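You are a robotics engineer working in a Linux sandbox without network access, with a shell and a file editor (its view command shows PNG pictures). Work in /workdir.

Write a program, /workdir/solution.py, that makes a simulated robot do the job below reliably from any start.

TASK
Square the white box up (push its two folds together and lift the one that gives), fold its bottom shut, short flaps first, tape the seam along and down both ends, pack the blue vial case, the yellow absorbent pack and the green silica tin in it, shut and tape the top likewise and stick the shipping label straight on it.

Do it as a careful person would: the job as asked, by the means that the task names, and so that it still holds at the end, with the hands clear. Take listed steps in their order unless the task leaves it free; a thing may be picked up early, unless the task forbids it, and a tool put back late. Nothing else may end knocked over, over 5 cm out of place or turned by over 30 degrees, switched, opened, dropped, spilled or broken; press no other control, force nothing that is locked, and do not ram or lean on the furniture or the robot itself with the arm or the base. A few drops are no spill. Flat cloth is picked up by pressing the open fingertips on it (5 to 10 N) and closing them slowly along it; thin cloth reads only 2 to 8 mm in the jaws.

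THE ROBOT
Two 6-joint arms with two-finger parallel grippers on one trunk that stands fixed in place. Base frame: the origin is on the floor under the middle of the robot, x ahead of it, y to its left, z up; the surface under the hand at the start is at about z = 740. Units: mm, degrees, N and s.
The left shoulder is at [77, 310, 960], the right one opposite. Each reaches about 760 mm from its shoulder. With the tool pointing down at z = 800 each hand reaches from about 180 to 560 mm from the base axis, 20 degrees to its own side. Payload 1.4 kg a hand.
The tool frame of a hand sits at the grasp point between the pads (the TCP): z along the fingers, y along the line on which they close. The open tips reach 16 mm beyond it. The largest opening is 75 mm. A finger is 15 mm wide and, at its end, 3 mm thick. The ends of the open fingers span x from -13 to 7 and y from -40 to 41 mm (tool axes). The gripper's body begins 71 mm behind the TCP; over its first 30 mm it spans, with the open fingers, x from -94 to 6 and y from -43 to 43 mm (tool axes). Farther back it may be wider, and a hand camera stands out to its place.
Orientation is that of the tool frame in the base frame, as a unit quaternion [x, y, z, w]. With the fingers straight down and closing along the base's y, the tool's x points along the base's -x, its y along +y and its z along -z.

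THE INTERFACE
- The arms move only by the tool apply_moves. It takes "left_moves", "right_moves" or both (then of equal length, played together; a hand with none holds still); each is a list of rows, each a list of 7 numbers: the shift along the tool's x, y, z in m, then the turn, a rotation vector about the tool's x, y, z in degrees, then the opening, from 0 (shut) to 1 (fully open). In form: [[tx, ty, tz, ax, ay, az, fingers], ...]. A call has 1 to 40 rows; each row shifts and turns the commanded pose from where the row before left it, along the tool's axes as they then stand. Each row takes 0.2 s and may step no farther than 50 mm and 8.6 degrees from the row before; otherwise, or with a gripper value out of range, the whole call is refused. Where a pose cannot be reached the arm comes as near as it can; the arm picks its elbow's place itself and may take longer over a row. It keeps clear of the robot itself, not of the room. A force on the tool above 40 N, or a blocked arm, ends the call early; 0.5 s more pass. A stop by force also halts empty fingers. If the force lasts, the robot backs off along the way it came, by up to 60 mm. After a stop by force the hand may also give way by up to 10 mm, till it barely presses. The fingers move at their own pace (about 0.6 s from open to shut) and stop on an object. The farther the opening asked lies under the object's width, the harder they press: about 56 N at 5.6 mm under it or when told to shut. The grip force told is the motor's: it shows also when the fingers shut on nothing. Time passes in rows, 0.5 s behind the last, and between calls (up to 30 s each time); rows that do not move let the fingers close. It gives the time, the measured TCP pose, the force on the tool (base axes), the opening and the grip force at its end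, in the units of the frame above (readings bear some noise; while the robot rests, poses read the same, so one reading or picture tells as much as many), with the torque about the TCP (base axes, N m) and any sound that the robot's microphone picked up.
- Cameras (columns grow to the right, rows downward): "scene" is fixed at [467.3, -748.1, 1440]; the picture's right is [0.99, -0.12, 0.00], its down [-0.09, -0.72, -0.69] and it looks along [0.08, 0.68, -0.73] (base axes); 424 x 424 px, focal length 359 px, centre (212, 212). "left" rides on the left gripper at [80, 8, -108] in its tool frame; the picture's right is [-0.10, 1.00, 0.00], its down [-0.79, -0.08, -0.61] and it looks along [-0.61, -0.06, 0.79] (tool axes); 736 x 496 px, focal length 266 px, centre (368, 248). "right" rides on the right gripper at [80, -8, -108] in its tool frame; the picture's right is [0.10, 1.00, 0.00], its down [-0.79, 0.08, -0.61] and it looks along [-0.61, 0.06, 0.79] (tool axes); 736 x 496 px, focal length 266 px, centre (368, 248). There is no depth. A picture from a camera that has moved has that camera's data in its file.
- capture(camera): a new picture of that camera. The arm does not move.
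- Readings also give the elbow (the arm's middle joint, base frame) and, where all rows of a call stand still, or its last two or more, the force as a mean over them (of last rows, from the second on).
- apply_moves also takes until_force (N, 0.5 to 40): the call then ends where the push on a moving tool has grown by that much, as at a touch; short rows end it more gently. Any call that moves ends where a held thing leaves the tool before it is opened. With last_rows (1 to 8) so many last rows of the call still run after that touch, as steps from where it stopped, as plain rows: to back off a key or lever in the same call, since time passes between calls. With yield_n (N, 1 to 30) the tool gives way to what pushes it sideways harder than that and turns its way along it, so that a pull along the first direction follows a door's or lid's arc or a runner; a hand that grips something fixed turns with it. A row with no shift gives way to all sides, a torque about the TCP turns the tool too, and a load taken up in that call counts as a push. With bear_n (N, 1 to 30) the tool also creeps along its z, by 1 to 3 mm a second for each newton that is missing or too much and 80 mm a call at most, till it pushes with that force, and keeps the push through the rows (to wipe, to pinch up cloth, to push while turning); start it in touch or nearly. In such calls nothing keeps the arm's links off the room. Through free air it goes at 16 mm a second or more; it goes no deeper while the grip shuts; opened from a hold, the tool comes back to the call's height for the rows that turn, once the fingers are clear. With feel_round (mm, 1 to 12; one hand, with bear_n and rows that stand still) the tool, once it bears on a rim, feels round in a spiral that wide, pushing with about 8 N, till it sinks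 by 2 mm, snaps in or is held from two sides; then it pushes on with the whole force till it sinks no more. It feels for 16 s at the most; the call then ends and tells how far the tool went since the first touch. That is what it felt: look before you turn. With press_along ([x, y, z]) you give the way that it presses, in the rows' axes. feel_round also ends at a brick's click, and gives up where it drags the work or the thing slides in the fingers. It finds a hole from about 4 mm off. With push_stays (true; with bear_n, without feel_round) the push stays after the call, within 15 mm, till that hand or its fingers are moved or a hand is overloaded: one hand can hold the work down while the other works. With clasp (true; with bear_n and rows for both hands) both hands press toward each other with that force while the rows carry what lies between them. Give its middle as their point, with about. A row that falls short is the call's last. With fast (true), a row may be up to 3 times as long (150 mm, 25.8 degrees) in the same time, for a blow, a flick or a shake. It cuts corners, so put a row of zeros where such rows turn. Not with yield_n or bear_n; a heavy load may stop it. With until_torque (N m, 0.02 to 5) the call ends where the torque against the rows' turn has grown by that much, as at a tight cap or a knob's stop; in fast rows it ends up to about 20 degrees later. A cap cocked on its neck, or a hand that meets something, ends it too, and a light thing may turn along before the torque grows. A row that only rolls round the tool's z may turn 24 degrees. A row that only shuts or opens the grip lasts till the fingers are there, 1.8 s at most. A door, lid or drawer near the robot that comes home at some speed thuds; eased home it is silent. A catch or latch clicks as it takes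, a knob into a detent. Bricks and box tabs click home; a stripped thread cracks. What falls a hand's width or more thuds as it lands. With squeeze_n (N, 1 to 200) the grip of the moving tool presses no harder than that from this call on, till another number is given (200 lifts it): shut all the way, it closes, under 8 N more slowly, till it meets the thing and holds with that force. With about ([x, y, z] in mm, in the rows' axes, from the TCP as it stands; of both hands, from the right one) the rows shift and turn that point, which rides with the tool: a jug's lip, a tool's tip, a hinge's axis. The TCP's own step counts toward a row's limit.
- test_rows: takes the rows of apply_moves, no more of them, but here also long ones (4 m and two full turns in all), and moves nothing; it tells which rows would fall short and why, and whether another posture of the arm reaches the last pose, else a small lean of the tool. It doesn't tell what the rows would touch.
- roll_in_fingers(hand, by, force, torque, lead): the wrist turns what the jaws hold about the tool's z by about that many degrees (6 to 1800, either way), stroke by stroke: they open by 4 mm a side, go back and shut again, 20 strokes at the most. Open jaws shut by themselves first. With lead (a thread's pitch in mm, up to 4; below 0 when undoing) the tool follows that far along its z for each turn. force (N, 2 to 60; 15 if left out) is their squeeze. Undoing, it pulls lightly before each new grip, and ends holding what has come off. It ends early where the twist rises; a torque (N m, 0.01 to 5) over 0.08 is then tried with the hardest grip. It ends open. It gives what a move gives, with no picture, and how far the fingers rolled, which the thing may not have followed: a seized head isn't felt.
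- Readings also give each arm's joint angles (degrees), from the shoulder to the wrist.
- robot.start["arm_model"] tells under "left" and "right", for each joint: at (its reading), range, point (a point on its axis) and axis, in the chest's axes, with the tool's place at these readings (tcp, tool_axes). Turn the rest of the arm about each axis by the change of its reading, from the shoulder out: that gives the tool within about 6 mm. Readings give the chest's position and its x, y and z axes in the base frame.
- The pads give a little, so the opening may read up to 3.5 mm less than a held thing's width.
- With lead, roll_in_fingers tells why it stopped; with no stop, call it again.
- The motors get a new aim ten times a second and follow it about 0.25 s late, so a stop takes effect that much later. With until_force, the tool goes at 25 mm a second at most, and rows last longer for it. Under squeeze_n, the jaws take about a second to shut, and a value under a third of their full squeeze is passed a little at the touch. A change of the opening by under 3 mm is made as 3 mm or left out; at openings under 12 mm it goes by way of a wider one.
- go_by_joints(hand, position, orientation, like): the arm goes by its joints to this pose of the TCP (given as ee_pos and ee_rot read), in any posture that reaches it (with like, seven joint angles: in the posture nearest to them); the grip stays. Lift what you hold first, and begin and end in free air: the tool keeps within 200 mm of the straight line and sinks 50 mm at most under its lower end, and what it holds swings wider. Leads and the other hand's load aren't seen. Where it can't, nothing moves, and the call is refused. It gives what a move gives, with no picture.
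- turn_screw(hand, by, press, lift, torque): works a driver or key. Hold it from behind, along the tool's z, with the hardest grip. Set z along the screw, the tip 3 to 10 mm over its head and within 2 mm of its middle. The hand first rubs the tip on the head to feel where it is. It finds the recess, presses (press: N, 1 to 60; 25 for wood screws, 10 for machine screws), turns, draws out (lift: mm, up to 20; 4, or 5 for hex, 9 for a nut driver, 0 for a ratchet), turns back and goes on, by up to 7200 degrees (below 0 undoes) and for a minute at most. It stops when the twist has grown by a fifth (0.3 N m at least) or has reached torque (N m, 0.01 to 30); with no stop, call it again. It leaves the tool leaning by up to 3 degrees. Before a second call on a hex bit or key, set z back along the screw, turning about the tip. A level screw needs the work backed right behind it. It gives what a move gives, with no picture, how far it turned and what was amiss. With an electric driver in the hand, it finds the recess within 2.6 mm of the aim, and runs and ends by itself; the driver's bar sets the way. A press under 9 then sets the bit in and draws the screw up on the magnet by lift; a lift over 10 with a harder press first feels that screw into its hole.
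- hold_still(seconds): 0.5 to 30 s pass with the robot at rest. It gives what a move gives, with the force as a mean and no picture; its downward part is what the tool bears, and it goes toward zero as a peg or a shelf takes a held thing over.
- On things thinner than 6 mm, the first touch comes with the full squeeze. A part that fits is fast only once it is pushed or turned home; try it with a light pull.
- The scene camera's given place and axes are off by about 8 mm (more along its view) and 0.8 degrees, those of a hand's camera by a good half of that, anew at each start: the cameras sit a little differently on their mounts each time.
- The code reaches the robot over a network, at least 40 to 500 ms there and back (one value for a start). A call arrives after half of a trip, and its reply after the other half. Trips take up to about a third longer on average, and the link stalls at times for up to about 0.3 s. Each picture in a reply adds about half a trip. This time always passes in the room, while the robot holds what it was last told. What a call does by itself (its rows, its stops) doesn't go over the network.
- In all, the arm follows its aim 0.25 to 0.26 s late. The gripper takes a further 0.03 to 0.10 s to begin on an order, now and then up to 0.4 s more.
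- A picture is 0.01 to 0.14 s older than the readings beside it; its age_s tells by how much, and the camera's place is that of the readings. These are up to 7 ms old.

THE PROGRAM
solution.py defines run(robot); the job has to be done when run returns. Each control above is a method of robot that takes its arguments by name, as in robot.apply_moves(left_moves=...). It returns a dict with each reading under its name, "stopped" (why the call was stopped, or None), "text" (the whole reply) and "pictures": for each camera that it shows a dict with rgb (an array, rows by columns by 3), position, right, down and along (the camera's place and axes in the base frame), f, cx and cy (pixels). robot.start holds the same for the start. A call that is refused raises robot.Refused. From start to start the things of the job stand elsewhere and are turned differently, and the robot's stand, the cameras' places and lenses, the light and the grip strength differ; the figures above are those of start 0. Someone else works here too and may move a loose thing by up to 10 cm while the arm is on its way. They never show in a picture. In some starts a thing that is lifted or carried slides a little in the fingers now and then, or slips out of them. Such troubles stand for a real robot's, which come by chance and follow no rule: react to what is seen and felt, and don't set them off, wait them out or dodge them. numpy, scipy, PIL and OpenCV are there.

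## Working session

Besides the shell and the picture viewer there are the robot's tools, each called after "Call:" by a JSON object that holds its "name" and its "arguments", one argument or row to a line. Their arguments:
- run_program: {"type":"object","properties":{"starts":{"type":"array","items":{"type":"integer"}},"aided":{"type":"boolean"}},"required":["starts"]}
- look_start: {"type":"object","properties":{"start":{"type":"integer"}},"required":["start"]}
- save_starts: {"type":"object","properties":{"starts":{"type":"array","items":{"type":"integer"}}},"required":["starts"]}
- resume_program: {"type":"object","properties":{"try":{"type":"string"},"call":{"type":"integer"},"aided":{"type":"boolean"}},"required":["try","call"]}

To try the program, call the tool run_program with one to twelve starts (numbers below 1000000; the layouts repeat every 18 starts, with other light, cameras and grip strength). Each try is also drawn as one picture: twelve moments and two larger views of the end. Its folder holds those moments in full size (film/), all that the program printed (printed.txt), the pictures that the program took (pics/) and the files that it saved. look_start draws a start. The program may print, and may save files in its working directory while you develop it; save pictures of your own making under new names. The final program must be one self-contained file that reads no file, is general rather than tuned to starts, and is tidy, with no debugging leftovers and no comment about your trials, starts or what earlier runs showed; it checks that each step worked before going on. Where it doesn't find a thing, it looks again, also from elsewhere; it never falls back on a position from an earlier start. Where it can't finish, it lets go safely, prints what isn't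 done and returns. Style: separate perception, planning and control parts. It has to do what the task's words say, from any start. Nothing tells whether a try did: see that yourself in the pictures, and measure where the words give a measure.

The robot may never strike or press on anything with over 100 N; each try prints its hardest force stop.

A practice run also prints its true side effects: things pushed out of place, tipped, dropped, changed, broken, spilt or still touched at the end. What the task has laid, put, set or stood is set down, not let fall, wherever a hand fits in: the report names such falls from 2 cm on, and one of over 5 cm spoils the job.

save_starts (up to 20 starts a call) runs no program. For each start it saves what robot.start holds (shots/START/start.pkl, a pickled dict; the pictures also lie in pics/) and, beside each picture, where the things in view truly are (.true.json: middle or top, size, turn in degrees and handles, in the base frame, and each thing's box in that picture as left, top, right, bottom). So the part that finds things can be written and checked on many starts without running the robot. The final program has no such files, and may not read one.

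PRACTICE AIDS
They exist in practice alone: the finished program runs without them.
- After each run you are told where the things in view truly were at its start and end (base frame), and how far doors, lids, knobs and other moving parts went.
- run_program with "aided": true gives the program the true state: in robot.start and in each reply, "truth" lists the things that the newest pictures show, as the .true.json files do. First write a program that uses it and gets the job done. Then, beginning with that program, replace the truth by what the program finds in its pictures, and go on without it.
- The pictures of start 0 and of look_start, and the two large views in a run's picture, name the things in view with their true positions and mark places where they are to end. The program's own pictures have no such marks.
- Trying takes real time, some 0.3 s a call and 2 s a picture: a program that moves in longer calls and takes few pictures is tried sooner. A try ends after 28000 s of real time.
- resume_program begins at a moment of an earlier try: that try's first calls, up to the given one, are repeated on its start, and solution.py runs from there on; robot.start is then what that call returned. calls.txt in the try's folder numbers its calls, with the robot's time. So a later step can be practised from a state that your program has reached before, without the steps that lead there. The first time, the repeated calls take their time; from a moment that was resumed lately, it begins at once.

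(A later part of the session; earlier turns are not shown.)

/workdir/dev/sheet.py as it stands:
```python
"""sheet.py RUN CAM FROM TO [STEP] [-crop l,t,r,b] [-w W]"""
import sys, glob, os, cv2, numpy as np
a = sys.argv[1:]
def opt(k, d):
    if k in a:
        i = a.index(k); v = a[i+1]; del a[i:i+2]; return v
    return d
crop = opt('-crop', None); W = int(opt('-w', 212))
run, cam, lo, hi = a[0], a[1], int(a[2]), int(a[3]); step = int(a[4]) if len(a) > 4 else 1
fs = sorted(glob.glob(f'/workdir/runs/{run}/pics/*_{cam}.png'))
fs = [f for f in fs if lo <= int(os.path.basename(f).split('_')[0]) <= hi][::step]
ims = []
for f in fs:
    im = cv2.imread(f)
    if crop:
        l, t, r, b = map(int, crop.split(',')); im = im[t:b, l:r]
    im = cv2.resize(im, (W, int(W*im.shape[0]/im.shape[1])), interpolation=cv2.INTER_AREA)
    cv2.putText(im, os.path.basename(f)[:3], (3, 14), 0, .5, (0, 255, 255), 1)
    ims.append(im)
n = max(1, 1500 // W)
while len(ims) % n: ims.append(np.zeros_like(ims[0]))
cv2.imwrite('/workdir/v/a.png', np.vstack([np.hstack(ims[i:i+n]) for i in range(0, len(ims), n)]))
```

Call:
{"name": "run_program", "arguments": {
  "starts": [96,97,98,99,100,101,102,103,104,107],
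  "aided": false
}}

```text
start 96: the program ran to its end; ended at 1343 s after 670 calls; force stops 0; side effects: none; picture: runs/136_start96/film.png
truly, at the start (base frame, mm): white box middle [445.0, 25.0, 742.0], turned -90.0 degrees; blue vial case middle [594.0, 175.0, 759.0], turned -166.0 degrees; white box inside top [400.0, 25.0, 818.0], turned -90.0 degrees; yellow absorbent pack middle [339.0, 218.0, 755.0], turned 116.0 degrees; green silica tin middle [350.0, -315.0, 758.0], turned -90.0 degrees; shipping label middle [565.0, 290.0, 815.0], turned -90.0 degrees; white box left bottom flap middle [360.0, 60.0, 748.0], turned to 0.0 degrees (shut 90.0, open 0.0); white box left wall middle [445.0, 60.0, 748.0], turned to 2.0 degrees (shut 90.0, open 0.0); white box back bottom flap middle [356.0, -125.0, 751.0], turned to 0.0 degrees (shut 90.0, open 0.0); white box front bottom flap middle [356.0, 25.0, 742.0], turned to 0.0 degrees (shut 90.0, open 0.0); white box right bottom flap middle [360.0, -160.0, 744.0], turned to -0.0 degrees (shut 90.0, open 0.0); white box left top flap middle [530.0, 60.0, 748.0], turned to 0.0 degrees (shut 90.0, open 0.0); white box back wall middle [445.0, -125.0, 751.0], turned to 178.0 degrees (shut 90.0, open 0.0); white box right wall middle [445.0, -160.0, 744.0], turned to 2.0 degrees (shut 90.0, open 0.0); label feeder middle [591.0, 290.0, 777.0], turned -90.0 degrees; white box front top flap middle [534.0, 25.0, 742.0], turned to 0.0 degrees (shut 90.0, open 0.0)
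truly, at the end (base frame, mm): white box middle [549.0, -117.0, 792.0], turned -43.0 degrees; shipping label middle [484.0, -199.0, 845.0], turned -131.0 degrees; white box back top flap middle [472.0, -204.0, 843.0], turned to 90.3 degrees (shut 90.0, open 0.0); white box left top flap middle [444.0, -125.0, 839.0], turned to 90.0 degrees (shut 90.0, open 0.0); white box back wall middle [447.0, -232.0, 792.0], turned to 91.0 degrees (shut 90.0, open 0.0); white box left wall middle [415.0, -99.0, 792.0], turned to 89.0 degrees (shut 90.0, open 0.0); white box front top flap middle [523.0, -146.0, 843.0], turned to 90.3 degrees (shut 90.0, open 0.0); white box right top flap middle [552.0, -225.0, 839.0], turned to 90.0 degrees (shut 90.0, open 0.0); red tape gun middle [476.0, -396.0, 769.0], turned 11.0 degrees; white box right wall middle [580.0, -251.0, 792.0], turned to 89.0 degrees (shut 90.0, open 0.0); label feeder middle [591.0, 290.0, 777.0], turned -90.0 degrees
truly, parts that move: white box left bottom flap turns from 90 (shut) to 0 (open) degrees: 0 at the start, -0.6 to 151.7 on the way, 89.8 at the end; white box left wall turns from 90 (shut) to 0 (open) degrees: 2 at the start, 2 to 102.7 on the way, 89 at the end; white box back bottom flap turns from 90 (shut) to 0 (open) degrees: 0 at the start, -1.4 to 90.3 on the way, 90 at the end; white box front bottom flap turns from 90 (shut) to 0 (open) degrees: 0 at the start, -1 to 90.3 on the way, 90 at the end; white box right bottom flap turns from 90 (shut) to 0 (open) degrees: -0 at the start, -0.6 to 134.6 on the way, 89.7 at the end; white box left top flap turns from 90 (shut) to 0 (open) degrees: 0 at the start, -2.1 to 150.2 on the way, 90 at the end; white box back wall turns from 90 (shut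) to 0 (open) degrees: 178 at the start, 77.3 to 178 on the way, 91 at the end; white box right wall turns from 90 (shut) to 0 (open) degrees: 2 at the start, 2 to 102.7 on the way, 89 at the end
The box is packed, taped and labelled.

start 97: the program ran to its end; ended at 1271 s after 666 calls; force stops 0; side effects: none; picture: runs/136_start97/film.png
truly, at the start (base frame, mm): blue vial case middle [489.0, 252.0, 759.0], turned 105.0 degrees; white box inside top [446.0, 53.0, 818.0], turned -109.0 degrees; yellow absorbent pack middle [377.0, 250.0, 755.0], turned -12.0 degrees; green silica tin middle [418.0, -256.0, 758.0], turned -96.0 degrees; shipping label middle [611.0, 263.0, 815.0], turned -80.0 degrees; white box back bottom flap middle [356.0, -75.0, 751.0], turned to 0.0 degrees (shut 90.0, open 0.0); white box right bottom flap middle [348.0, -109.0, 744.0], turned to -0.0 degrees (shut 90.0, open 0.0); white box left bottom flap middle [420.0, 99.0, 748.0], turned to 0.0 degrees (shut 90.0, open 0.0); white box front bottom flap middle [405.0, 67.0, 742.0], turned to 0.0 degrees (shut 90.0, open 0.0); white box back wall middle [440.0, -104.0, 751.0], turned to 178.0 degrees (shut 90.0, open 0.0); white box right wall middle [428.0, -137.0, 744.0], turned to 2.0 degrees (shut 90.0, open 0.0); white box left wall middle [500.0, 71.0, 748.0], turned to 2.0 degrees (shut 90.0, open 0.0); white box back top flap middle [524.0, -133.0, 751.0], turned to 0.0 degrees (shut 90.0, open 0.0); white box right top flap middle [509.0, -165.0, 744.0], turned to -0.0 degrees (shut 90.0, open 0.0); label feeder middle [636.0, 268.0, 777.0], turned -80.0 degrees; white box left top flap middle [580.0, 44.0, 748.0], turned to 0.0 degrees (shut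 90.0, open 0.0)
truly, at the end (base frame, mm): white box middle [552.0, -131.0, 792.0], turned -46.0 degrees; shipping label middle [479.0, -206.0, 845.0], turned -135.0 degrees; white box back top flap middle [471.0, -213.0, 843.0], turned to 90.3 degrees (shut 90.0, open 0.0); white box left top flap middle [447.0, -132.0, 839.0], turned to 90.0 degrees (shut 90.0, open 0.0); white box back wall middle [444.0, -240.0, 792.0], turned to 90.9 degrees (shut 90.0, open 0.0); white box left wall middle [420.0, -105.0, 792.0], turned to 89.1 degrees (shut 90.0, open 0.0); white box front top flap middle [525.0, -158.0, 843.0], turned to 90.3 degrees (shut 90.0, open 0.0); white box right top flap middle [549.0, -238.0, 839.0], turned to 90.0 degrees (shut 90.0, open 0.0); white box back bottom flap middle [471.0, -213.0, 742.0], turned to 90.0 degrees (shut 90.0, open 0.0); white box right wall middle [576.0, -265.0, 792.0], turned to 89.1 degrees (shut 90.0, open 0.0); red tape gun middle [555.0, -353.0, 769.0], turned -1.0 degrees; label feeder middle [636.0, 268.0, 777.0], turned -80.0 degrees
truly, parts that move: white box back bottom flap turns from 90 (shut) to 0 (open) degrees: 0 at the start, -1.4 to 90.3 on the way, 90 at the end; white box right bottom flap turns from 90 (shut) to 0 (open) degrees: -0 at the start, -0.5 to 133.6 on the way, 89.7 at the end; white box left bottom flap turns from 90 (shut) to 0 (open) degrees: 0 at the start, -0.9 to 152.6 on the way, 89.7 at the end; white box front bottom flap turns from 90 (shut) to 0 (open) degrees: 0 at the start, 0 to 90.3 on the way, 90 at the end; white box back wall turns from 90 (shut) to 0 (open) degrees: 178 at the start, 73 to 178 on the way, 90.9 at the end; white box right wall turns from 90 (shut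) to 0 (open) degrees: 2 at the start, 2 to 107 on the way, 89.1 at the end; white box left wall turns from 90 (shut) to 0 (open) degrees: 2 at the start, 2 to 107 on the way, 89.1 at the end; white box back top flap turns from 90 (shut) to 0 (open) degrees: 0 at the start, -0.1 to 90.3 on the way, 90.3 at the end
The box is packed, taped and labelled.

start 98: the program ran to its end; ended at 1390 s after 660 calls; force stops 0; side effects: none; picture: runs/136_start98/film.png
truly, at the start (base frame, mm): white box middle [464.0, -11.0, 742.0], turned -112.0 degrees; blue vial case middle [363.0, 235.0, 759.0], turned -110.0 degrees; white box inside top [422.0, 5.0, 818.0], turned -112.0 degrees; yellow absorbent pack middle [465.0, 426.0, 755.0], turned -24.0 degrees; green silica tin middle [313.0, -290.0, 758.0], turned -86.0 degrees; shipping label middle [485.0, 254.0, 815.0], turned -72.0 degrees; white box back bottom flap middle [325.0, -118.0, 751.0], turned to 0.0 degrees (shut 90.0, open 0.0); white box right bottom flap middle [316.0, -152.0, 744.0], turned to -0.0 degrees (shut 90.0, open 0.0); white box back wall middle [408.0, -151.0, 751.0], turned to 178.0 degrees (shut 90.0, open 0.0); white box front bottom flap middle [381.0, 22.0, 742.0], turned to 0.0 degrees (shut 90.0, open 0.0); white box right wall middle [395.0, -183.0, 744.0], turned to 2.0 degrees (shut 90.0, open 0.0); white box left bottom flap middle [398.0, 53.0, 748.0], turned to 0.0 degrees (shut 90.0, open 0.0); white box left wall middle [477.0, 21.0, 748.0], turned to 2.0 degrees (shut 90.0, open 0.0); white box back top flap middle [490.0, -184.0, 751.0], turned to 0.0 degrees (shut 90.0, open 0.0); white box right top flap middle [474.0, -215.0, 744.0], turned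 to -0.0 degrees (shut 90.0, open 0.0); white box front top flap middle [546.0, -44.0, 742.0], turned to 0.0 degrees (shut 90.0, open 0.0)
truly, at the end (base frame, mm): white box middle [551.0, -128.0, 792.0], turned -45.0 degrees; shipping label middle [477.0, -205.0, 845.0], turned -135.0 degrees; white box back top flap middle [471.0, -211.0, 843.0], turned to 90.3 degrees (shut 90.0, open 0.0); white box left top flap middle [445.0, -130.0, 839.0], turned to 90.0 degrees (shut 90.0, open 0.0); white box back wall middle [444.0, -238.0, 792.0], turned to 90.9 degrees (shut 90.0, open 0.0); white box left wall middle [418.0, -104.0, 792.0], turned to 89.1 degrees (shut 90.0, open 0.0); white box front top flap middle [524.0, -155.0, 843.0], turned to 90.3 degrees (shut 90.0, open 0.0); white box right top flap middle [549.0, -235.0, 839.0], turned to 90.0 degrees (shut 90.0, open 0.0); label feeder middle [510.0, 262.0, 777.0], turned -72.0 degrees; white box back bottom flap middle [471.0, -211.0, 742.0], turned to 90.0 degrees (shut 90.0, open 0.0); white box right wall middle [576.0, -262.0, 792.0], turned to 89.1 degrees (shut 90.0, open 0.0); red tape gun middle [558.0, -412.0, 769.0], turned -6.0 degrees
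truly, parts that move: white box back bottom flap turns from 90 (shut) to 0 (open) degrees: 0 at the start, -1.5 to 90.3 on the way, 90 at the end; white box right bottom flap turns from 90 (shut) to 0 (open) degrees: -0 at the start, -0.3 to 134.7 on the way, 89.7 at the end; white box back wall turns from 90 (shut) to 0 (open) degrees: 178 at the start, 76.4 to 178 on the way, 90.9 at the end; white box front bottom flap turns from 90 (shut) to 0 (open) degrees: 0 at the start, -1.5 to 90.3 on the way, 90 at the end; white box right wall turns from 90 (shut) to 0 (open) degrees: 2 at the start, 2 to 90.1 on the way, 89.1 at the end; white box left bottom flap turns from 90 (shut) to 0 (open) degrees: 0 at the start, -0.9 to 150.4 on the way, 89.7 at the end; white box left wall turns from 90 (shut) to 0 (open) degrees: 2 at the start, 2 to 103.6 on the way, 89.1 at the end; white box back top flap turns from 90 (shut) to 0 (open) degrees: 0 at the start, 0 to 90.4 on the way, 90.3 at the end
The box is packed, taped and labelled.

start 99: the program ran to its end; ended at 1533 s after 720 calls; force stops 0; side effects: none; picture: runs/136_start99/film.png
truly, at the start (base frame, mm): white box middle [469.0, -30.0, 742.0], turned -100.0 degrees; blue vial case middle [522.0, 163.0, 759.0], turned -77.0 degrees; white box inside top [425.0, -23.0, 818.0], turned -100.0 degrees; yellow absorbent pack middle [420.0, 164.0, 755.0], turned -8.0 degrees; green silica tin middle [500.0, -321.0, 758.0], turned -121.0 degrees; shipping label middle [586.0, 293.0, 815.0], turned -76.0 degrees; white box back bottom flap middle [356.0, -163.0, 751.0], turned to 0.0 degrees (shut 90.0, open 0.0); white box back wall middle [444.0, -178.0, 751.0], turned to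 178.0 degrees (shut 90.0, open 0.0); white box front bottom flap middle [382.0, -15.0, 742.0], turned to 0.0 degrees (shut 90.0, open 0.0); white box left bottom flap middle [392.0, 19.0, 748.0], turned to 0.0 degrees (shut 90.0, open 0.0); white box left wall middle [475.0, 4.0, 748.0], turned to 2.0 degrees (shut 90.0, open 0.0); white box back top flap middle [531.0, -193.0, 751.0], turned to 0.0 degrees (shut 90.0, open 0.0); white box front top flap middle [557.0, -46.0, 742.0], turned to 0.0 degrees (shut 90.0, open 0.0); white box left top flap middle [559.0, -10.0, 748.0], turned to 0.0 degrees (shut 90.0, open 0.0); label feeder middle [611.0, 299.0, 777.0], turned -76.0 degrees
truly, at the end (base frame, mm): white box middle [549.0, -109.0, 792.0], turned -46.0 degrees; shipping label middle [471.0, -185.0, 845.0], turned -136.0 degrees; white box back top flap middle [470.0, -193.0, 843.0], turned to 90.3 degrees (shut 90.0, open 0.0); white box left top flap middle [445.0, -111.0, 839.0], turned to 90.0 degrees (shut 90.0, open 0.0); white box back wall middle [443.0, -220.0, 792.0], turned to 91.9 degrees (shut 90.0, open 0.0); white box left wall middle [418.0, -84.0, 792.0], turned to 88.1 degrees (shut 90.0, open 0.0); white box front top flap middle [522.0, -136.0, 843.0], turned to 90.3 degrees (shut 90.0, open 0.0); white box back bottom flap middle [470.0, -193.0, 742.0], turned to 90.0 degrees (shut 90.0, open 0.0); label feeder middle [611.0, 299.0, 777.0], turned -76.0 degrees; red tape gun middle [560.0, -488.0, 769.0], turned 10.0 degrees
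truly, parts that move: white box back bottom flap turns from 90 (shut) to 0 (open) degrees: 0 at the start, -0.8 to 90.3 on the way, 90 at the end; white box back wall turns from 90 (shut) to 0 (open) degrees: 178 at the start, 74.2 to 178 on the way, 91.9 at the end; white box front bottom flap turns from 90 (shut) to 0 (open) degrees: 0 at the start, -0.8 to 90.3 on the way, 90 at the end; white box left bottom flap turns from 90 (shut) to 0 (open) degrees: 0 at the start, -0.8 to 152.5 on the way, 89.8 at the end; white box left wall turns from 90 (shut) to 0 (open) degrees: 2 at the start, 2 to 105.8 on the way, 88.1 at the end; white box back top flap turns from 90 (shut) to 0 (open) degrees: 0 at the start, 0 to 90.3 on the way, 90.3 at the end; white box front top flap turns from 90 (shut) to 0 (open) degrees: 0 at the start, -7.9 to 90.3 on the way, 90.3 at the end; white box left top flap turns from 90 (shut) to 0 (open) degrees: 0 at the start, -1.5 to 152.7 on the way, 90 at the end
A try failed, as the tape gun has slid in the fingers.
The box is packed, taped and labelled.

start 100: the program ran to its end; ended at 1352 s after 666 calls; force stops 0; side effects: none; picture: runs/136_start100/film.png
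truly, at the start (base frame, mm): blue vial case middle [511.0, 359.0, 759.0], turned 153.0 degrees; white box inside top [504.0, 69.0, 818.0], turned -111.0 degrees; yellow absorbent pack middle [439.0, 251.0, 755.0], turned 165.0 degrees; green silica tin middle [420.0, -279.0, 758.0], turned -77.0 degrees; shipping label middle [726.0, 295.0, 815.0], turned -93.0 degrees; white box right bottom flap middle [401.0, -90.0, 744.0], turned to -0.0 degrees (shut 90.0, open 0.0); white box back bottom flap middle [410.0, -56.0, 751.0], turned to 0.0 degrees (shut 90.0, open 0.0); white box right wall middle [481.0, -120.0, 744.0], turned to 2.0 degrees (shut 90.0, open 0.0); white box back wall middle [493.0, -87.0, 751.0], turned to 178.0 degrees (shut 90.0, open 0.0); white box left bottom flap middle [478.0, 116.0, 748.0], turned to 0.0 degrees (shut 90.0, open 0.0); white box front bottom flap middle [462.0, 84.0, 742.0], turned to 0.0 degrees (shut 90.0, open 0.0); white box right top flap middle [560.0, -150.0, 744.0], turned to -0.0 degrees (shut 90.0, open 0.0); white box back top flap middle [576.0, -118.0, 751.0], turned to 0.0 degrees (shut 90.0, open 0.0); white box left wall middle [558.0, 86.0, 748.0], turned to 2.0 degrees (shut 90.0, open 0.0); white box front top flap middle [629.0, 22.0, 742.0], turned to 0.0 degrees (shut 90.0, open 0.0); white box left top flap middle [638.0, 56.0, 748.0], turned to 0.0 degrees (shut 90.0, open 0.0)
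truly, at the end (base frame, mm): white box middle [551.0, -141.0, 792.0], turned -47.0 degrees; shipping label middle [475.0, -219.0, 845.0], turned -137.0 degrees; white box back top flap middle [468.0, -222.0, 843.0], turned to 90.3 degrees (shut 90.0, open 0.0); white box left top flap middle [446.0, -141.0, 839.0], turned to 90.0 degrees (shut 90.0, open 0.0); white box back wall middle [440.0, -248.0, 792.0], turned to 90.7 degrees (shut 90.0, open 0.0); white box left wall middle [419.0, -113.0, 792.0], turned to 89.3 degrees (shut 90.0, open 0.0); white box front top flap middle [523.0, -167.0, 843.0], turned to 90.3 degrees (shut 90.0, open 0.0); white box right top flap middle [546.0, -248.0, 839.0], turned to 90.0 degrees (shut 90.0, open 0.0); white box back bottom flap middle [468.0, -222.0, 742.0], turned to 90.0 degrees (shut 90.0, open 0.0); white box right wall middle [572.0, -276.0, 792.0], turned to 89.3 degrees (shut 90.0, open 0.0); red tape gun middle [637.0, -368.0, 769.0], turned -6.0 degrees
truly, parts that move: white box right bottom flap turns from 90 (shut) to 0 (open) degrees: -0 at the start, -0 to 132.4 on the way, 89.7 at the end; white box back bottom flap turns from 90 (shut) to 0 (open) degrees: 0 at the start, -0.8 to 90.3 on the way, 90 at the end; white box right wall turns from 90 (shut) to 0 (open) degrees: 2 at the start, 2 to 109 on the way, 89.3 at the end; white box back wall turns from 90 (shut) to 0 (open) degrees: 178 at the start, 71 to 178 on the way, 90.7 at the end; white box left bottom flap turns from 90 (shut) to 0 (open) degrees: 0 at the start, 0 to 148.1 on the way, 89.7 at the end; white box front bottom flap turns from 90 (shut) to 0 (open) degrees: 0 at the start, -0.9 to 90.3 on the way, 90 at the end; white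 box right top flap turns from 90 (shut) to 0 (open) degrees: -0 at the start, -0.2 to 134.7 on the way, 90 at the end; white box back top flap turns from 90 (shut) to 0 (open) degrees: 0 at the start, 0 to 90.3 on the way, 90.3 at the end
The box is packed, taped and labelled.

start 101: the program ran to its end; ended at 1575 s after 695 calls; force stops 0; side effects: none; picture: runs/136_start101/film.png
truly, at the start (base frame, mm): white box middle [522.0, 157.0, 742.0], turned -80.0 degrees; blue vial case middle [495.0, 439.0, 759.0], turned -166.0 degrees; white box inside top [478.0, 149.0, 818.0], turned -80.0 degrees; yellow absorbent pack middle [380.0, 366.0, 755.0], turned -58.0 degrees; green silica tin middle [520.0, -168.0, 758.0], turned -86.0 degrees; shipping label middle [627.0, 423.0, 815.0], turned -80.0 degrees; white box back bottom flap middle [462.0, -6.0, 751.0], turned to 0.0 degrees (shut 90.0, open 0.0); white box left bottom flap middle [432.0, 176.0, 748.0], turned to 0.0 degrees (shut 90.0, open 0.0); white box right bottom flap middle [472.0, -40.0, 744.0], turned to -0.0 degrees (shut 90.0, open 0.0); white box front bottom flap middle [435.0, 141.0, 742.0], turned to 0.0 degrees (shut 90.0, open 0.0); white box left wall middle [516.0, 192.0, 748.0], turned to 2.0 degrees (shut 90.0, open 0.0); white box back wall middle [549.0, 10.0, 751.0], turned to 178.0 degrees (shut 90.0, open 0.0); white box right wall middle [556.0, -25.0, 744.0], turned to 2.0 degrees (shut 90.0, open 0.0); white box left top flap middle [599.0, 207.0, 748.0], turned to 0.0 degrees (shut 90.0, open 0.0); white box front top flap middle [610.0, 173.0, 742.0], turned to 0.0 degrees (shut 90.0, open 0.0); white box back top flap middle [637.0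, 26.0, 751.0], turned to 0.0 degrees (shut 90.0, open 0.0)
truly, at the end (base frame, mm): white box middle [544.0, -10.0, 792.0], turned -66.0 degrees; shipping label middle [446.0, -56.0, 845.0], turned -155.0 degrees; white box back top flap middle [439.0, -59.0, 843.0], turned to 90.3 degrees (shut 90.0, open 0.0); white box back wall middle [405.0, -75.0, 792.0], turned to 91.1 degrees (shut 90.0, open 0.0); white box left top flap middle [444.0, 25.0, 839.0], turned to 90.0 degrees (shut 90.0, open 0.0); white box left wall middle [428.0, 60.0, 792.0], turned to 88.9 degrees (shut 90.0, open 0.0); white box right top flap middle [504.0, -110.0, 839.0], turned to 90.0 degrees (shut 90.0, open 0.0); white box right wall middle [520.0, -144.0, 792.0], turned to 88.9 degrees (shut 90.0, open 0.0); white box front top flap middle [509.0, -25.0, 843.0], turned to 90.2 degrees (shut 90.0, open 0.0); white box back bottom flap middle [439.0, -59.0, 742.0], turned to 90.0 degrees (shut 90.0, open 0.0); red tape gun middle [563.0, -303.0, 769.0], turned 20.0 degrees
truly, parts that move: white box back bottom flap turns from 90 (shut) to 0 (open) degrees: 0 at the start, -1.4 to 90.3 on the way, 90 at the end; white box left bottom flap turns from 90 (shut) to 0 (open) degrees: 0 at the start, -0.3 to 150.7 on the way, 89.7 at the end; white box right bottom flap turns from 90 (shut) to 0 (open) degrees: -0 at the start, -1 to 134 on the way, 89.7 at the end; white box front bottom flap turns from 90 (shut) to 0 (open) degrees: 0 at the start, 0 to 90.3 on the way, 90 at the end; white box left wall turns from 90 (shut) to 0 (open) degrees: 2 at the start, 2 to 107.1 on the way, 88.9 at the end; white box back wall turns from 90 (shut) to 0 (open) degrees: 178 at the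 start, 72.9 to 178 on the way, 91.1 at the end; white box right wall turns from 90 (shut) to 0 (open) degrees: 2 at the start, 2 to 107.1 on the way, 88.9 at the end; white box left top flap turns from 90 (shut) to 0 (open) degrees: 0 at the start, -1.5 to 148.7 on the way, 90 at the end
The box is packed, taped and labelled.

start 102: the program ran to its end; ended at 1254 s after 638 calls; force stops 0; side effects: none; picture: runs/136_start102/film.png
truly, at the start (base frame, mm): white box middle [445.0, -75.0, 742.0], turned -90.0 degrees; blue vial case middle [428.0, 196.0, 759.0], turned 84.0 degrees; white box inside top [400.0, -75.0, 818.0], turned -90.0 degrees; yellow absorbent pack middle [333.0, 262.0, 755.0], turned -173.0 degrees; green silica tin middle [350.0, -415.0, 758.0], turned -90.0 degrees; shipping label middle [565.0, 190.0, 815.0], turned -90.0 degrees; white box left bottom flap middle [360.0, -40.0, 748.0], turned to 0.0 degrees (shut 90.0, open 0.0); white box back bottom flap middle [356.0, -225.0, 751.0], turned to 0.0 degrees (shut 90.0, open 0.0); white box front bottom flap middle [356.0, -75.0, 742.0], turned to 0.0 degrees (shut 90.0, open 0.0); white box left wall middle [445.0, -40.0, 748.0], turned to 2.0 degrees (shut 90.0, open 0.0); white box back wall middle [445.0, -225.0, 751.0], turned to 178.0 degrees (shut 90.0, open 0.0); label feeder middle [591.0, 190.0, 777.0], turned -90.0 degrees; white box left top flap middle [530.0, -40.0, 748.0], turned to 0.0 degrees (shut 90.0, open 0.0); white box back top flap middle [534.0, -225.0, 751.0], turned to 0.0 degrees (shut 90.0, open 0.0); white box front top flap middle [534.0, -75.0, 742.0], turned to 0.0 degrees (shut 90.0, open 0.0)
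truly, at the end (base frame, mm): white box middle [572.0, -125.0, 792.0], turned -46.0 degrees; shipping label middle [496.0, -197.0, 845.0], turned -138.0 degrees; white box back top flap middle [490.0, -207.0, 843.0], turned to 90.3 degrees (shut 90.0, open 0.0); white box left top flap middle [466.0, -126.0, 839.0], turned to 90.0 degrees (shut 90.0, open 0.0); white box back wall middle [462.0, -233.0, 792.0], turned to 91.0 degrees (shut 90.0, open 0.0); white box left wall middle [439.0, -99.0, 792.0], turned to 89.0 degrees (shut 90.0, open 0.0); white box front top flap middle [544.0, -152.0, 843.0], turned to 90.3 degrees (shut 90.0, open 0.0); white box back bottom flap middle [490.0, -207.0, 742.0], turned to 90.0 degrees (shut 90.0, open 0.0); label feeder middle [591.0, 190.0, 777.0], turned -90.0 degrees; red tape gun middle [481.0, -495.0, 769.0], turned 10.0 degrees
truly, parts that move: white box left bottom flap turns from 90 (shut) to 0 (open) degrees: 0 at the start, -1.1 to 152.4 on the way, 89.8 at the end; white box back bottom flap turns from 90 (shut) to 0 (open) degrees: 0 at the start, -1.5 to 90.3 on the way, 90 at the end; white box front bottom flap turns from 90 (shut) to 0 (open) degrees: 0 at the start, -1.5 to 90.3 on the way, 90 at the end; white box left wall turns from 90 (shut) to 0 (open) degrees: 2 at the start, 2 to 102.8 on the way, 89 at the end; white box back wall turns from 90 (shut) to 0 (open) degrees: 178 at the start, 77.2 to 178 on the way, 91 at the end; white box left top flap turns from 90 (shut) to 0 (open) degrees: 0 at the start, -0.7 to 151.7 on the way, 90 at the end; white box back top flap turns from 90 (shut) to 0 (open) degrees: 0 at the start, -0.1 to 90.3 on the way, 90.3 at the end; white box front top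 flap turns from 90 (shut) to 0 (open) degrees: 0 at the start, -6.3 to 90.3 on the way, 90.3 at the end
The box is packed, taped and labelled.

start 103: the program ran to its end; ended at 1512 s after 680 calls; force stops 0; side effects: none; picture: runs/136_start103/film.png
truly, at the start (base frame, mm): blue vial case middle [506.0, 449.0, 759.0], turned 71.0 degrees; white box inside top [402.0, 160.0, 818.0], turned -92.0 degrees; yellow absorbent pack middle [381.0, 355.0, 755.0], turned 88.0 degrees; green silica tin middle [397.0, -228.0, 758.0], turned -85.0 degrees; shipping label middle [638.0, 315.0, 815.0], turned -94.0 degrees; white box back bottom flap middle [351.0, 12.0, 751.0], turned to 0.0 degrees (shut 90.0, open 0.0); white box right bottom flap middle [354.0, -23.0, 744.0], turned to -0.0 degrees (shut 90.0, open 0.0); white box back wall middle [440.0, 8.0, 751.0], turned to 178.0 degrees (shut 90.0, open 0.0); white box right wall middle [439.0, -27.0, 744.0], turned to 2.0 degrees (shut 90.0, open 0.0); white box left bottom flap middle [363.0, 197.0, 748.0], turned to 0.0 degrees (shut 90.0, open 0.0); white box front bottom flap middle [358.0, 162.0, 742.0], turned to 0.0 degrees (shut 90.0, open 0.0); white box left wall middle [448.0, 193.0, 748.0], turned to 2.0 degrees (shut 90.0, open 0.0); white box back top flap middle [529.0, 5.0, 751.0], turned to 0.0 degrees (shut 90.0, open 0.0); white box right top flap middle [524.0, -30.0, 744.0], turned to -0.0 degrees (shut 90.0, open 0.0); white box left top flap middle [533.0, 190.0, 748.0], turned to 0.0 degrees (shut 90.0, open 0.0); white box front top flap middle [535.0, 154.0, 742.0], turned to 0.0 degrees (shut 90.0, open 0.0)
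truly, at the end (base frame, mm): white box middle [547.0, -9.0, 792.0], turned -64.0 degrees; shipping label middle [450.0, -56.0, 845.0], turned -155.0 degrees; white box back top flap middle [444.0, -61.0, 843.0], turned to 90.3 degrees (shut 90.0, open 0.0); white box back wall middle [410.0, -78.0, 792.0], turned to 90.9 degrees (shut 90.0, open 0.0); white box right top flap middle [510.0, -110.0, 839.0], turned to 89.9 degrees (shut 90.0, open 0.0); white box left top flap middle [447.0, 23.0, 839.0], turned to 89.9 degrees (shut 90.0, open 0.0); white box left wall middle [429.0, 57.0, 792.0], turned to 89.1 degrees (shut 90.0, open 0.0); white box right wall middle [527.0, -144.0, 792.0], turned to 89.1 degrees (shut 90.0, open 0.0); white box front top flap middle [513.0, -26.0, 843.0], turned to 90.2 degrees (shut 90.0, open 0.0); white box back bottom flap middle [444.0, -61.0, 742.0], turned to 90.0 degrees (shut 90.0, open 0.0); red tape gun middle [573.0, -278.0, 769.0], turned 27.0 degrees; label feeder middle [663.0, 313.0, 777.0], turned -94.0 degrees
truly, parts that move: white box back bottom flap turns from 90 (shut) to 0 (open) degrees: 0 at the start, -1.4 to 90.3 on the way, 90 at the end; white box right bottom flap turns from 90 (shut) to 0 (open) degrees: -0 at the start, -1.1 to 135.7 on the way, 89.7 at the end; white box back wall turns from 90 (shut) to 0 (open) degrees: 178 at the start, 75.6 to 178 on the way, 90.9 at the end; white box right wall turns from 90 (shut) to 0 (open) degrees: 2 at the start, 2 to 90.1 on the way, 89.1 at the end; white box left bottom flap turns from 90 (shut) to 0 (open) degrees: 0 at the start, -1.1 to 153.6 on the way, 89.7 at the end; white box front bottom flap turns from 90 (shut) to 0 (open) degrees: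 0 at the start, -0.9 to 90.3 on the way, 90 at the end; white box left wall turns from 90 (shut) to 0 (open) degrees: 2 at the start, 2 to 104.4 on the way, 89.1 at the end; white box back top flap turns from 90 (shut) to 0 (open) degrees: 0 at the start, 0 to 90.3 on the way, 90.3 at the end
The box is packed, taped and labelled.

start 104: the program ran to its end; ended at 1675 s after 673 calls; force stops 1, the hardest at 58 N; side effects: none; picture: runs/136_start104/film.png
truly, at the start (base frame, mm): white box middle [455.0, -44.0, 742.0], turned -83.0 degrees; blue vial case middle [514.0, 340.0, 759.0], turned 24.0 degrees; white box inside top [410.0, -49.0, 818.0], turned -83.0 degrees; yellow absorbent pack middle [352.0, 200.0, 755.0], turned -90.0 degrees; green silica tin middle [313.0, -320.0, 758.0], turned -84.0 degrees; shipping label middle [446.0, 176.0, 815.0], turned -99.0 degrees; label feeder middle [472.0, 172.0, 777.0], turned -99.0 degrees; white box left bottom flap middle [366.0, -19.0, 748.0], turned to 0.0 degrees (shut 90.0, open 0.0); white box front bottom flap middle [366.0, -55.0, 742.0], turned to 0.0 degrees (shut 90.0, open 0.0); white box left wall middle [451.0, -9.0, 748.0], turned to 2.0 degrees (shut 90.0, open 0.0); white box back bottom flap middle [384.0, -203.0, 751.0], turned to 0.0 degrees (shut 90.0, open 0.0); white box right bottom flap middle [392.0, -238.0, 744.0], turned to -0.0 degrees (shut 90.0, open 0.0); white box left top flap middle [535.0, 0.0, 748.0], turned to 0.0 degrees (shut 90.0, open 0.0); white box back wall middle [472.0, -193.0, 751.0], turned to 178.0 degrees (shut 90.0, open 0.0); white box front top flap middle [543.0, -34.0, 742.0], turned to 0.0 degrees (shut 90.0, open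 0.0); white box right wall middle [476.0, -228.0, 744.0], turned to 2.0 degrees (shut 90.0, open 0.0)
truly, at the end (base frame, mm): white box middle [534.0, -107.0, 792.0], turned -60.0 degrees; shipping label middle [442.0, -160.0, 845.0], turned -151.0 degrees; white box back top flap middle [435.0, -166.0, 843.0], turned to 90.2 degrees (shut 90.0, open 0.0); white box back wall middle [402.0, -185.0, 792.0], turned to 90.8 degrees (shut 90.0, open 0.0); white box left top flap middle [432.0, -82.0, 839.0], turned to 89.9 degrees (shut 90.0, open 0.0); white box right top flap middle [504.0, -211.0, 839.0], turned to 89.9 degrees (shut 90.0, open 0.0); white box front top flap middle [501.0, -126.0, 843.0], turned to 90.2 degrees (shut 90.0, open 0.0); label feeder middle [472.0, 172.0, 777.0], turned -99.0 degrees; white box left wall middle [412.0, -49.0, 792.0], turned to 89.2 degrees (shut 90.0, open 0.0); white box back bottom flap middle [435.0, -166.0, 742.0], turned to 90.0 degrees (shut 90.0, open 0.0); white box right wall middle [523.0, -244.0, 792.0], turned to 89.2 degrees (shut 90.0, open 0.0); red tape gun middle [562.0, -463.0, 769.0], turned -7.0 degrees
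truly, parts that move: white box left bottom flap turns from 90 (shut) to 0 (open) degrees: 0 at the start, -0.3 to 151.1 on the way, 89.7 at the end; white box front bottom flap turns from 90 (shut) to 0 (open) degrees: 0 at the start, -1.5 to 90.3 on the way, 90 at the end; white box left wall turns from 90 (shut) to 0 (open) degrees: 2 at the start, 2 to 103.8 on the way, 89.2 at the end; white box back bottom flap turns from 90 (shut) to 0 (open) degrees: 0 at the start, -1.5 to 90.3 on the way, 90 at the end; white box right bottom flap turns from 90 (shut) to 0 (open) degrees: -0 at the start, -0.7 to 134.5 on the way, 89.7 at the end; white box left top flap turns from 90 (shut) to 0 (open) degrees: 0 at the start, -2.3 to 151.2 on the way, 89.9 at the end; white box back wall turns from 90 (shut) to 0 (open) degrees: 178 at the start, 76.2 to 178 on the way, 90.8 at the end; white box front top flap turns from 90 (shut) to 0 (open) degrees: 0 at the start, -4.1 to 90.3 on the way, 90.2 at the end
A try failed, as a move was stopped: stopped in row 2 (left hand): the force on the tool passed its limit at 58 N (the readings are from after the stop); the commanded pose is now the measured one.
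The box is packed, taped and labelled.

start 107: the program ran to its end; ended at 1580 s after 734 calls; force stops 0; side effects: none; picture: runs/136_start107/film.png
truly, at the start (base frame, mm): white box middle [447.0, -57.0, 742.0], turned -103.0 degrees; blue vial case middle [435.0, 223.0, 759.0], turned -177.0 degrees; white box inside top [404.0, -47.0, 818.0], turned -103.0 degrees; yellow absorbent pack middle [318.0, 228.0, 755.0], turned -69.0 degrees; green silica tin middle [348.0, -351.0, 758.0], turned -92.0 degrees; shipping label middle [570.0, 182.0, 815.0], turned -77.0 degrees; white box back bottom flap middle [328.0, -183.0, 751.0], turned to 0.0 degrees (shut 90.0, open 0.0); white box right bottom flap middle [324.0, -219.0, 744.0], turned to -0.0 degrees (shut 90.0, open 0.0); white box back wall middle [414.0, -203.0, 751.0], turned to 178.0 degrees (shut 90.0, open 0.0); white box front bottom flap middle [361.0, -37.0, 742.0], turned to 0.0 degrees (shut 90.0, open 0.0); white box right wall middle [407.0, -237.0, 744.0], turned to 2.0 degrees (shut 90.0, open 0.0); white box left bottom flap middle [372.0, -4.0, 748.0], turned to 0.0 degrees (shut 90.0, open 0.0); white box left wall middle [455.0, -22.0, 748.0], turned to 2.0 degrees (shut 90.0, open 0.0); white box back top flap middle [501.0, -222.0, 751.0], turned to 0.0 degrees (shut 90.0, open 0.0); white box right top flap middle [490.0, -256.0, 744.0], turned to -0.0 degrees (shut 90.0, open 0.0); white box front top flap middle [534.0, -76.0, 742.0], turned to 0.0 degrees (shut 90.0, open 0.0)
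truly, at the end (base frame, mm): white box middle [564.0, -114.0, 792.0], turned -49.0 degrees; shipping label middle [483.0, -186.0, 845.0], turned -139.0 degrees; white box back top flap middle [479.0, -192.0, 843.0], turned to 90.3 degrees (shut 90.0, open 0.0); white box left top flap middle [460.0, -109.0, 839.0], turned to 90.0 degrees (shut 90.0, open 0.0); white box back wall middle [450.0, -217.0, 792.0], turned to 91.3 degrees (shut 90.0, open 0.0); white box left wall middle [434.0, -81.0, 792.0], turned to 88.7 degrees (shut 90.0, open 0.0); white box front top flap middle [535.0, -139.0, 843.0], turned to 90.3 degrees (shut 90.0, open 0.0); white box right top flap middle [555.0, -222.0, 839.0], turned to 90.0 degrees (shut 90.0, open 0.0); white box back bottom flap middle [479.0, -192.0, 742.0], turned to 90.0 degrees (shut 90.0, open 0.0); white box right wall middle [580.0, -250.0, 792.0], turned to 88.7 degrees (shut 90.0, open 0.0); label feeder middle [595.0, 188.0, 777.0], turned -77.0 degrees; red tape gun middle [545.0, -432.0, 769.0], turned 4.0 degrees
truly, parts that move: white box back bottom flap turns from 90 (shut) to 0 (open) degrees: 0 at the start, -1.4 to 90.3 on the way, 90 at the end; white box right bottom flap turns from 90 (shut) to 0 (open) degrees: -0 at the start, -0.3 to 133.5 on the way, 89.7 at the end; white box back wall turns from 90 (shut) to 0 (open) degrees: 178 at the start, 75.9 to 178 on the way, 91.3 at the end; white box front bottom flap turns from 90 (shut) to 0 (open) degrees: 0 at the start, -1.3 to 90.3 on the way, 90 at the end; white box right wall turns from 90 (shut) to 0 (open) degrees: 2 at the start, 2 to 104.1 on the way, 88.7 at the end; white box left bottom flap turns from 90 (shut) to 0 (open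) degrees: 0 at the start, -0.8 to 152.4 on the way, 89.7 at the end; white box left wall turns from 90 (shut) to 0 (open) degrees: 2 at the start, 2 to 104.1 on the way, 88.7 at the end; white box back top flap turns from 90 (shut) to 0 (open) degrees: 0 at the start, 0 to 90.3 on the way, 90.3 at the end
The box is packed, taped and labelled.
```

```bash
cd /workdir && cat > dev/endsheet.py <<'E'
import sys, glob, cv2, numpy as np
ims=[]
for d in sorted(glob.glob(f'/workdir/runs/{sys.argv[1]}_*'), key=lambda s:int(s.split('start')[1])):
    row=[]
    for cam in ('left','right'):
        f=sorted(glob.glob(d+f'/pics/*_{cam}.png'))[-1]; im=cv2.imread(f)[:300,130:630]
        im=cv2.resize(im,(375,225),interpolation=cv2.INTER_AREA); cv2.putText(im,d.split('start')[1]+cam[0],(3,14),0,.5,(0,255,255),1); ims.append(im)
while len(ims)%4: ims.append(np.zeros_like(ims[0]))
cv2.imwrite('/workdir/v/a.png',np.vstack([np.hstack(ims[i:i+4]) for i in range(0,len(ims),4)]))
E
python dev/endsheet.py 136; grep -n -B3 -A3 -i "stop\|force" runs/136_start104/calls.txt | head -30; awk '{print $3=="s"?$4:""}' runs/136_start104/calls.txt | sort | uniq -c
```

```text
    308 apply_moves
    282 capture
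     83 go_by_joints
```

View /workdir/v/a.png

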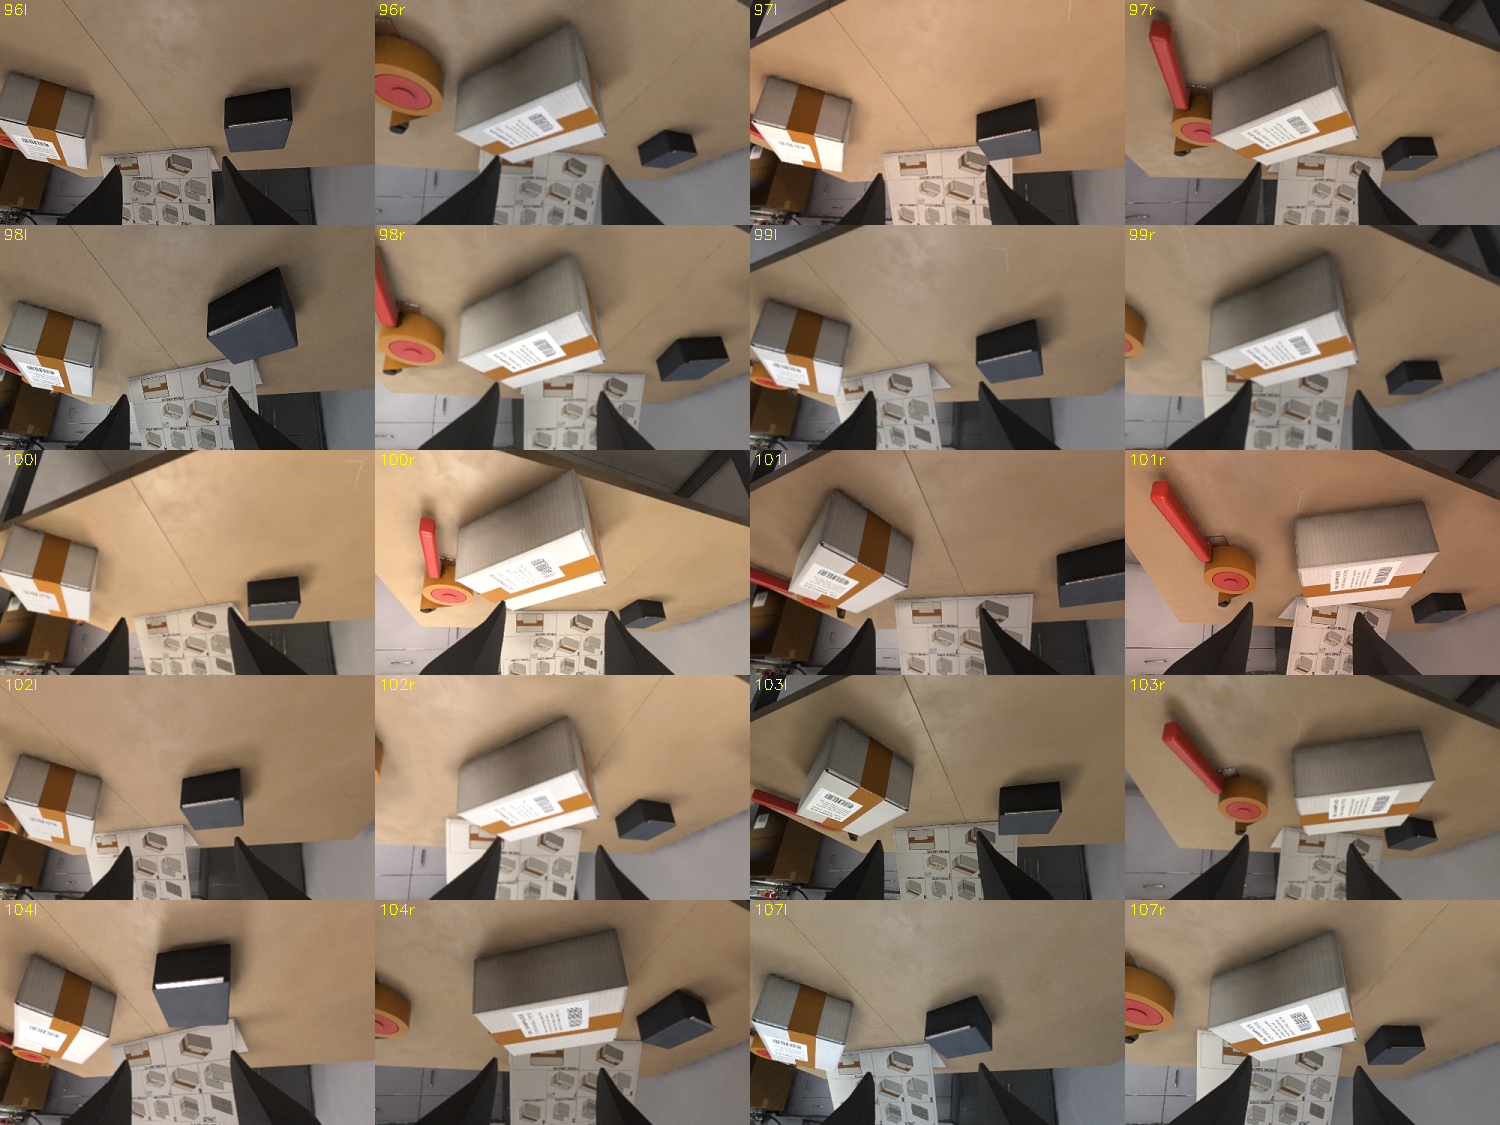

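View /workdir/runs/136_start104/film.png

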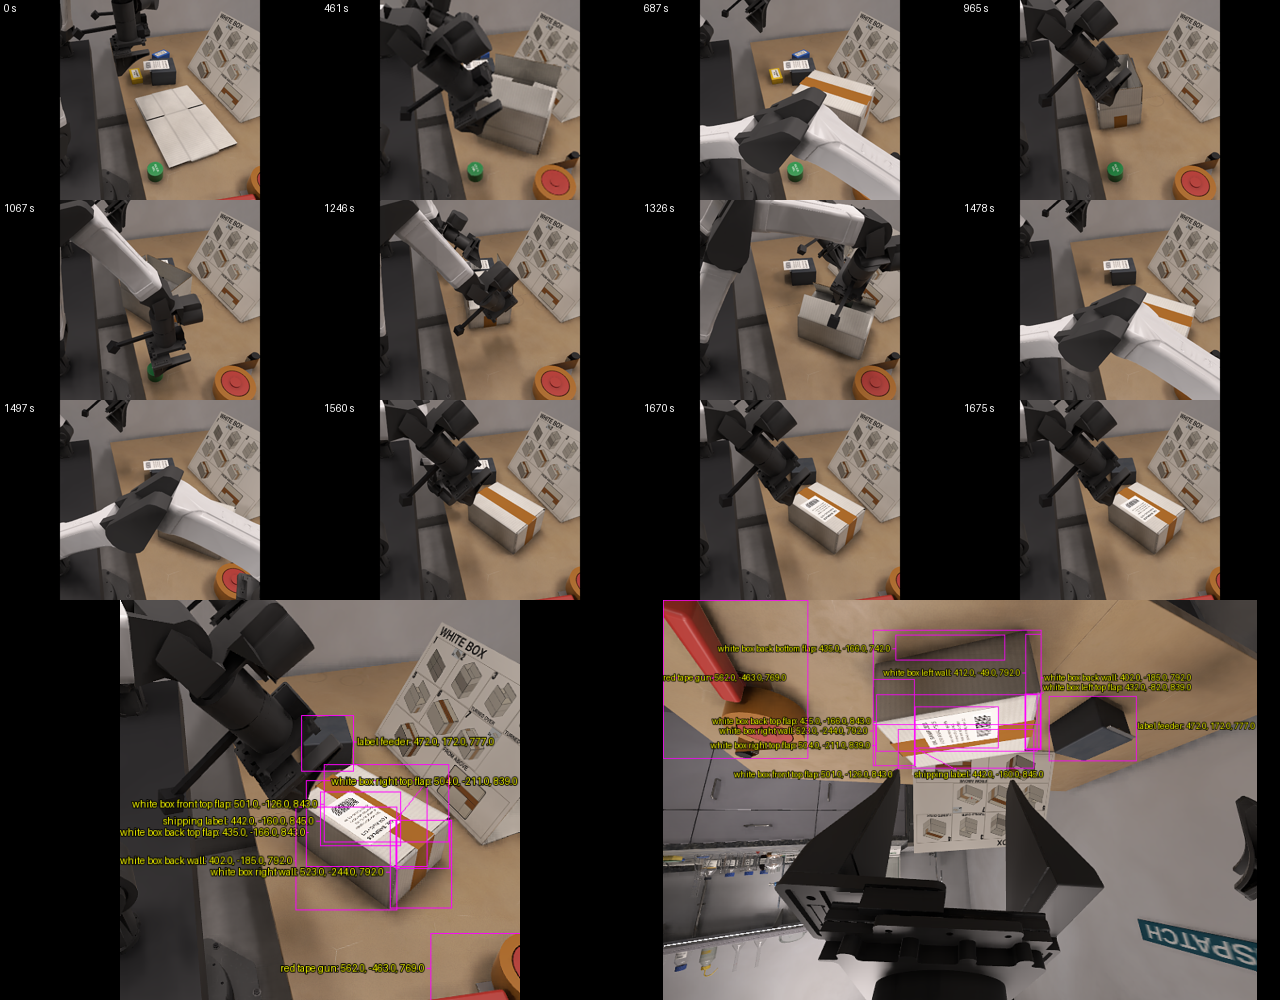

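```bash
cd /workdir && python - <<'E'
L=[l.split() for l in open('runs/136_start104/calls.txt') if l[0].isdigit()]
for i in range(len(L)-2):
    if all(L[i+k][3]=='go_by_joints' for k in range(3)): print([' '.join(l) for l in L[i-14:i+10]]); break
E
grep -h -B6 "force on the tool passed" runs/114_start37/log.txt runs/114_start40/log.txt runs/130_start69/log.txt | cut -c1-170
```

```text
['359 921.3 s capture', '360 922.1 s capture', '361 924.0 s apply_moves', '362 925.6 s apply_moves', '363 926.1 s capture', '364 926.8 s capture', '365 929.6 s apply_moves', '366 932.7 s apply_moves', '367 934.1 s apply_moves', '368 938.3 s apply_moves', '369 938.8 s capture', '370 939.4 s capture', '371 941.4 s apply_moves', '372 942.6 s apply_moves', '373 943.8 s go_by_joints', '374 945.1 s go_by_joints', '375 946.3 s go_by_joints', '376 947.9 s apply_moves', '377 950.8 s apply_moves', '378 952.2 s apply_moves', '379 955.1 s apply_moves', '380 962.6 s apply_moves', '381 963.0 s capture', '382 963.8 s capture']
== 0 call 0 t=0
   find the things
== 1 call 29 t=51
   square the box up
 opening  w2.6 2s ['pack'] 
 setting_aside  w0.6 0s  
  [42] heard None stopped stopped in row 12 (left hand): the force on the tool passed its limit at 46 N (the readings are from after the stop); the commanded pose is now 
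A try failed, as a move was stopped: stopped in row 12 (left hand): the force on the tool passed its limit at 46 N (the readings are from after the stop); the commanded p
--
== r320 call 320 t=774
  [330] box (412,-21,88) tip0 lean0 [0,0,0,0] T (412,-26,87) z792 tip0 wall88 lb90 bb90 rb90 1s
  [333] l case (532,139,-62) SIDE T (534,134,-65) z765 1s
 packing  w0.0 0s  
  [337] l case (533,135,-64) SIDE T (534,134,-65) z765 0s
  [341] l case (528,139,-64) SIDE T (534,134,-65) z765 1s
  [342] heard None stopped stopped in row 4 (left hand): the force on the tool passed its limit at 40 N (the readings are from after the stop); the commanded pose is now 
A try failed, as a move was stopped: stopped in row 4 (left hand): the force on the tool passed its limit at 40 N (the readings are from after the stop); the commanded po
--
  [415] box (419,-6,94) tip0 lean0 [0,0,0,0] T (418,-2,96) z792 tip0 wall88 bb90 rb90 lb90 1s
 bending  w1.2 0s  
  [423] box (419,-7,93) tip0 lean0 [14,0,0,0] T (418,-0,95) z792 tip0 wall88 rb90 lb90 lt17 1s
  [431] box (421,-5,93) tip0 lean0 [16,16,0,0] T (422,2,94) z792 tip0 wall88 rb90 lb90 lt17 rt16 2s
 folding_short  w1.3 0s  
  [435] box (421,-6,92) tip0 lean0 [16,16,0,0] T (422,2,94) z792 tip0 wall88 lb90 lt17 rt16 1s
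  [437] heard None stopped stopped in row 36 (left hand): the force on the tool passed its limit at 46 N (the readings are from after the stop); the commanded pose is now
A try failed, as a move was stopped: stopped in row 36 (left hand): the force on the tool passed its limit at 46 N (the readings are from after the stop); the commanded p
```

```bash
cd /workdir && ls runs/136_start104/pics | awk -F_ '$1>=365 && $1<=410' | grep png | tr '\n' ' '; python dev/sheet.py 136_start104 left 368 410 1 -w 375
```

```text
369_left.png 370_right.png 371_scene.png 379_left.png 380_right.png 381_scene.png 383_right.png 387_left.png 388_right.png 389_scene.png 392_left.png 393_scene.png 398_left.png 399_scene.png 410_left.png 
```

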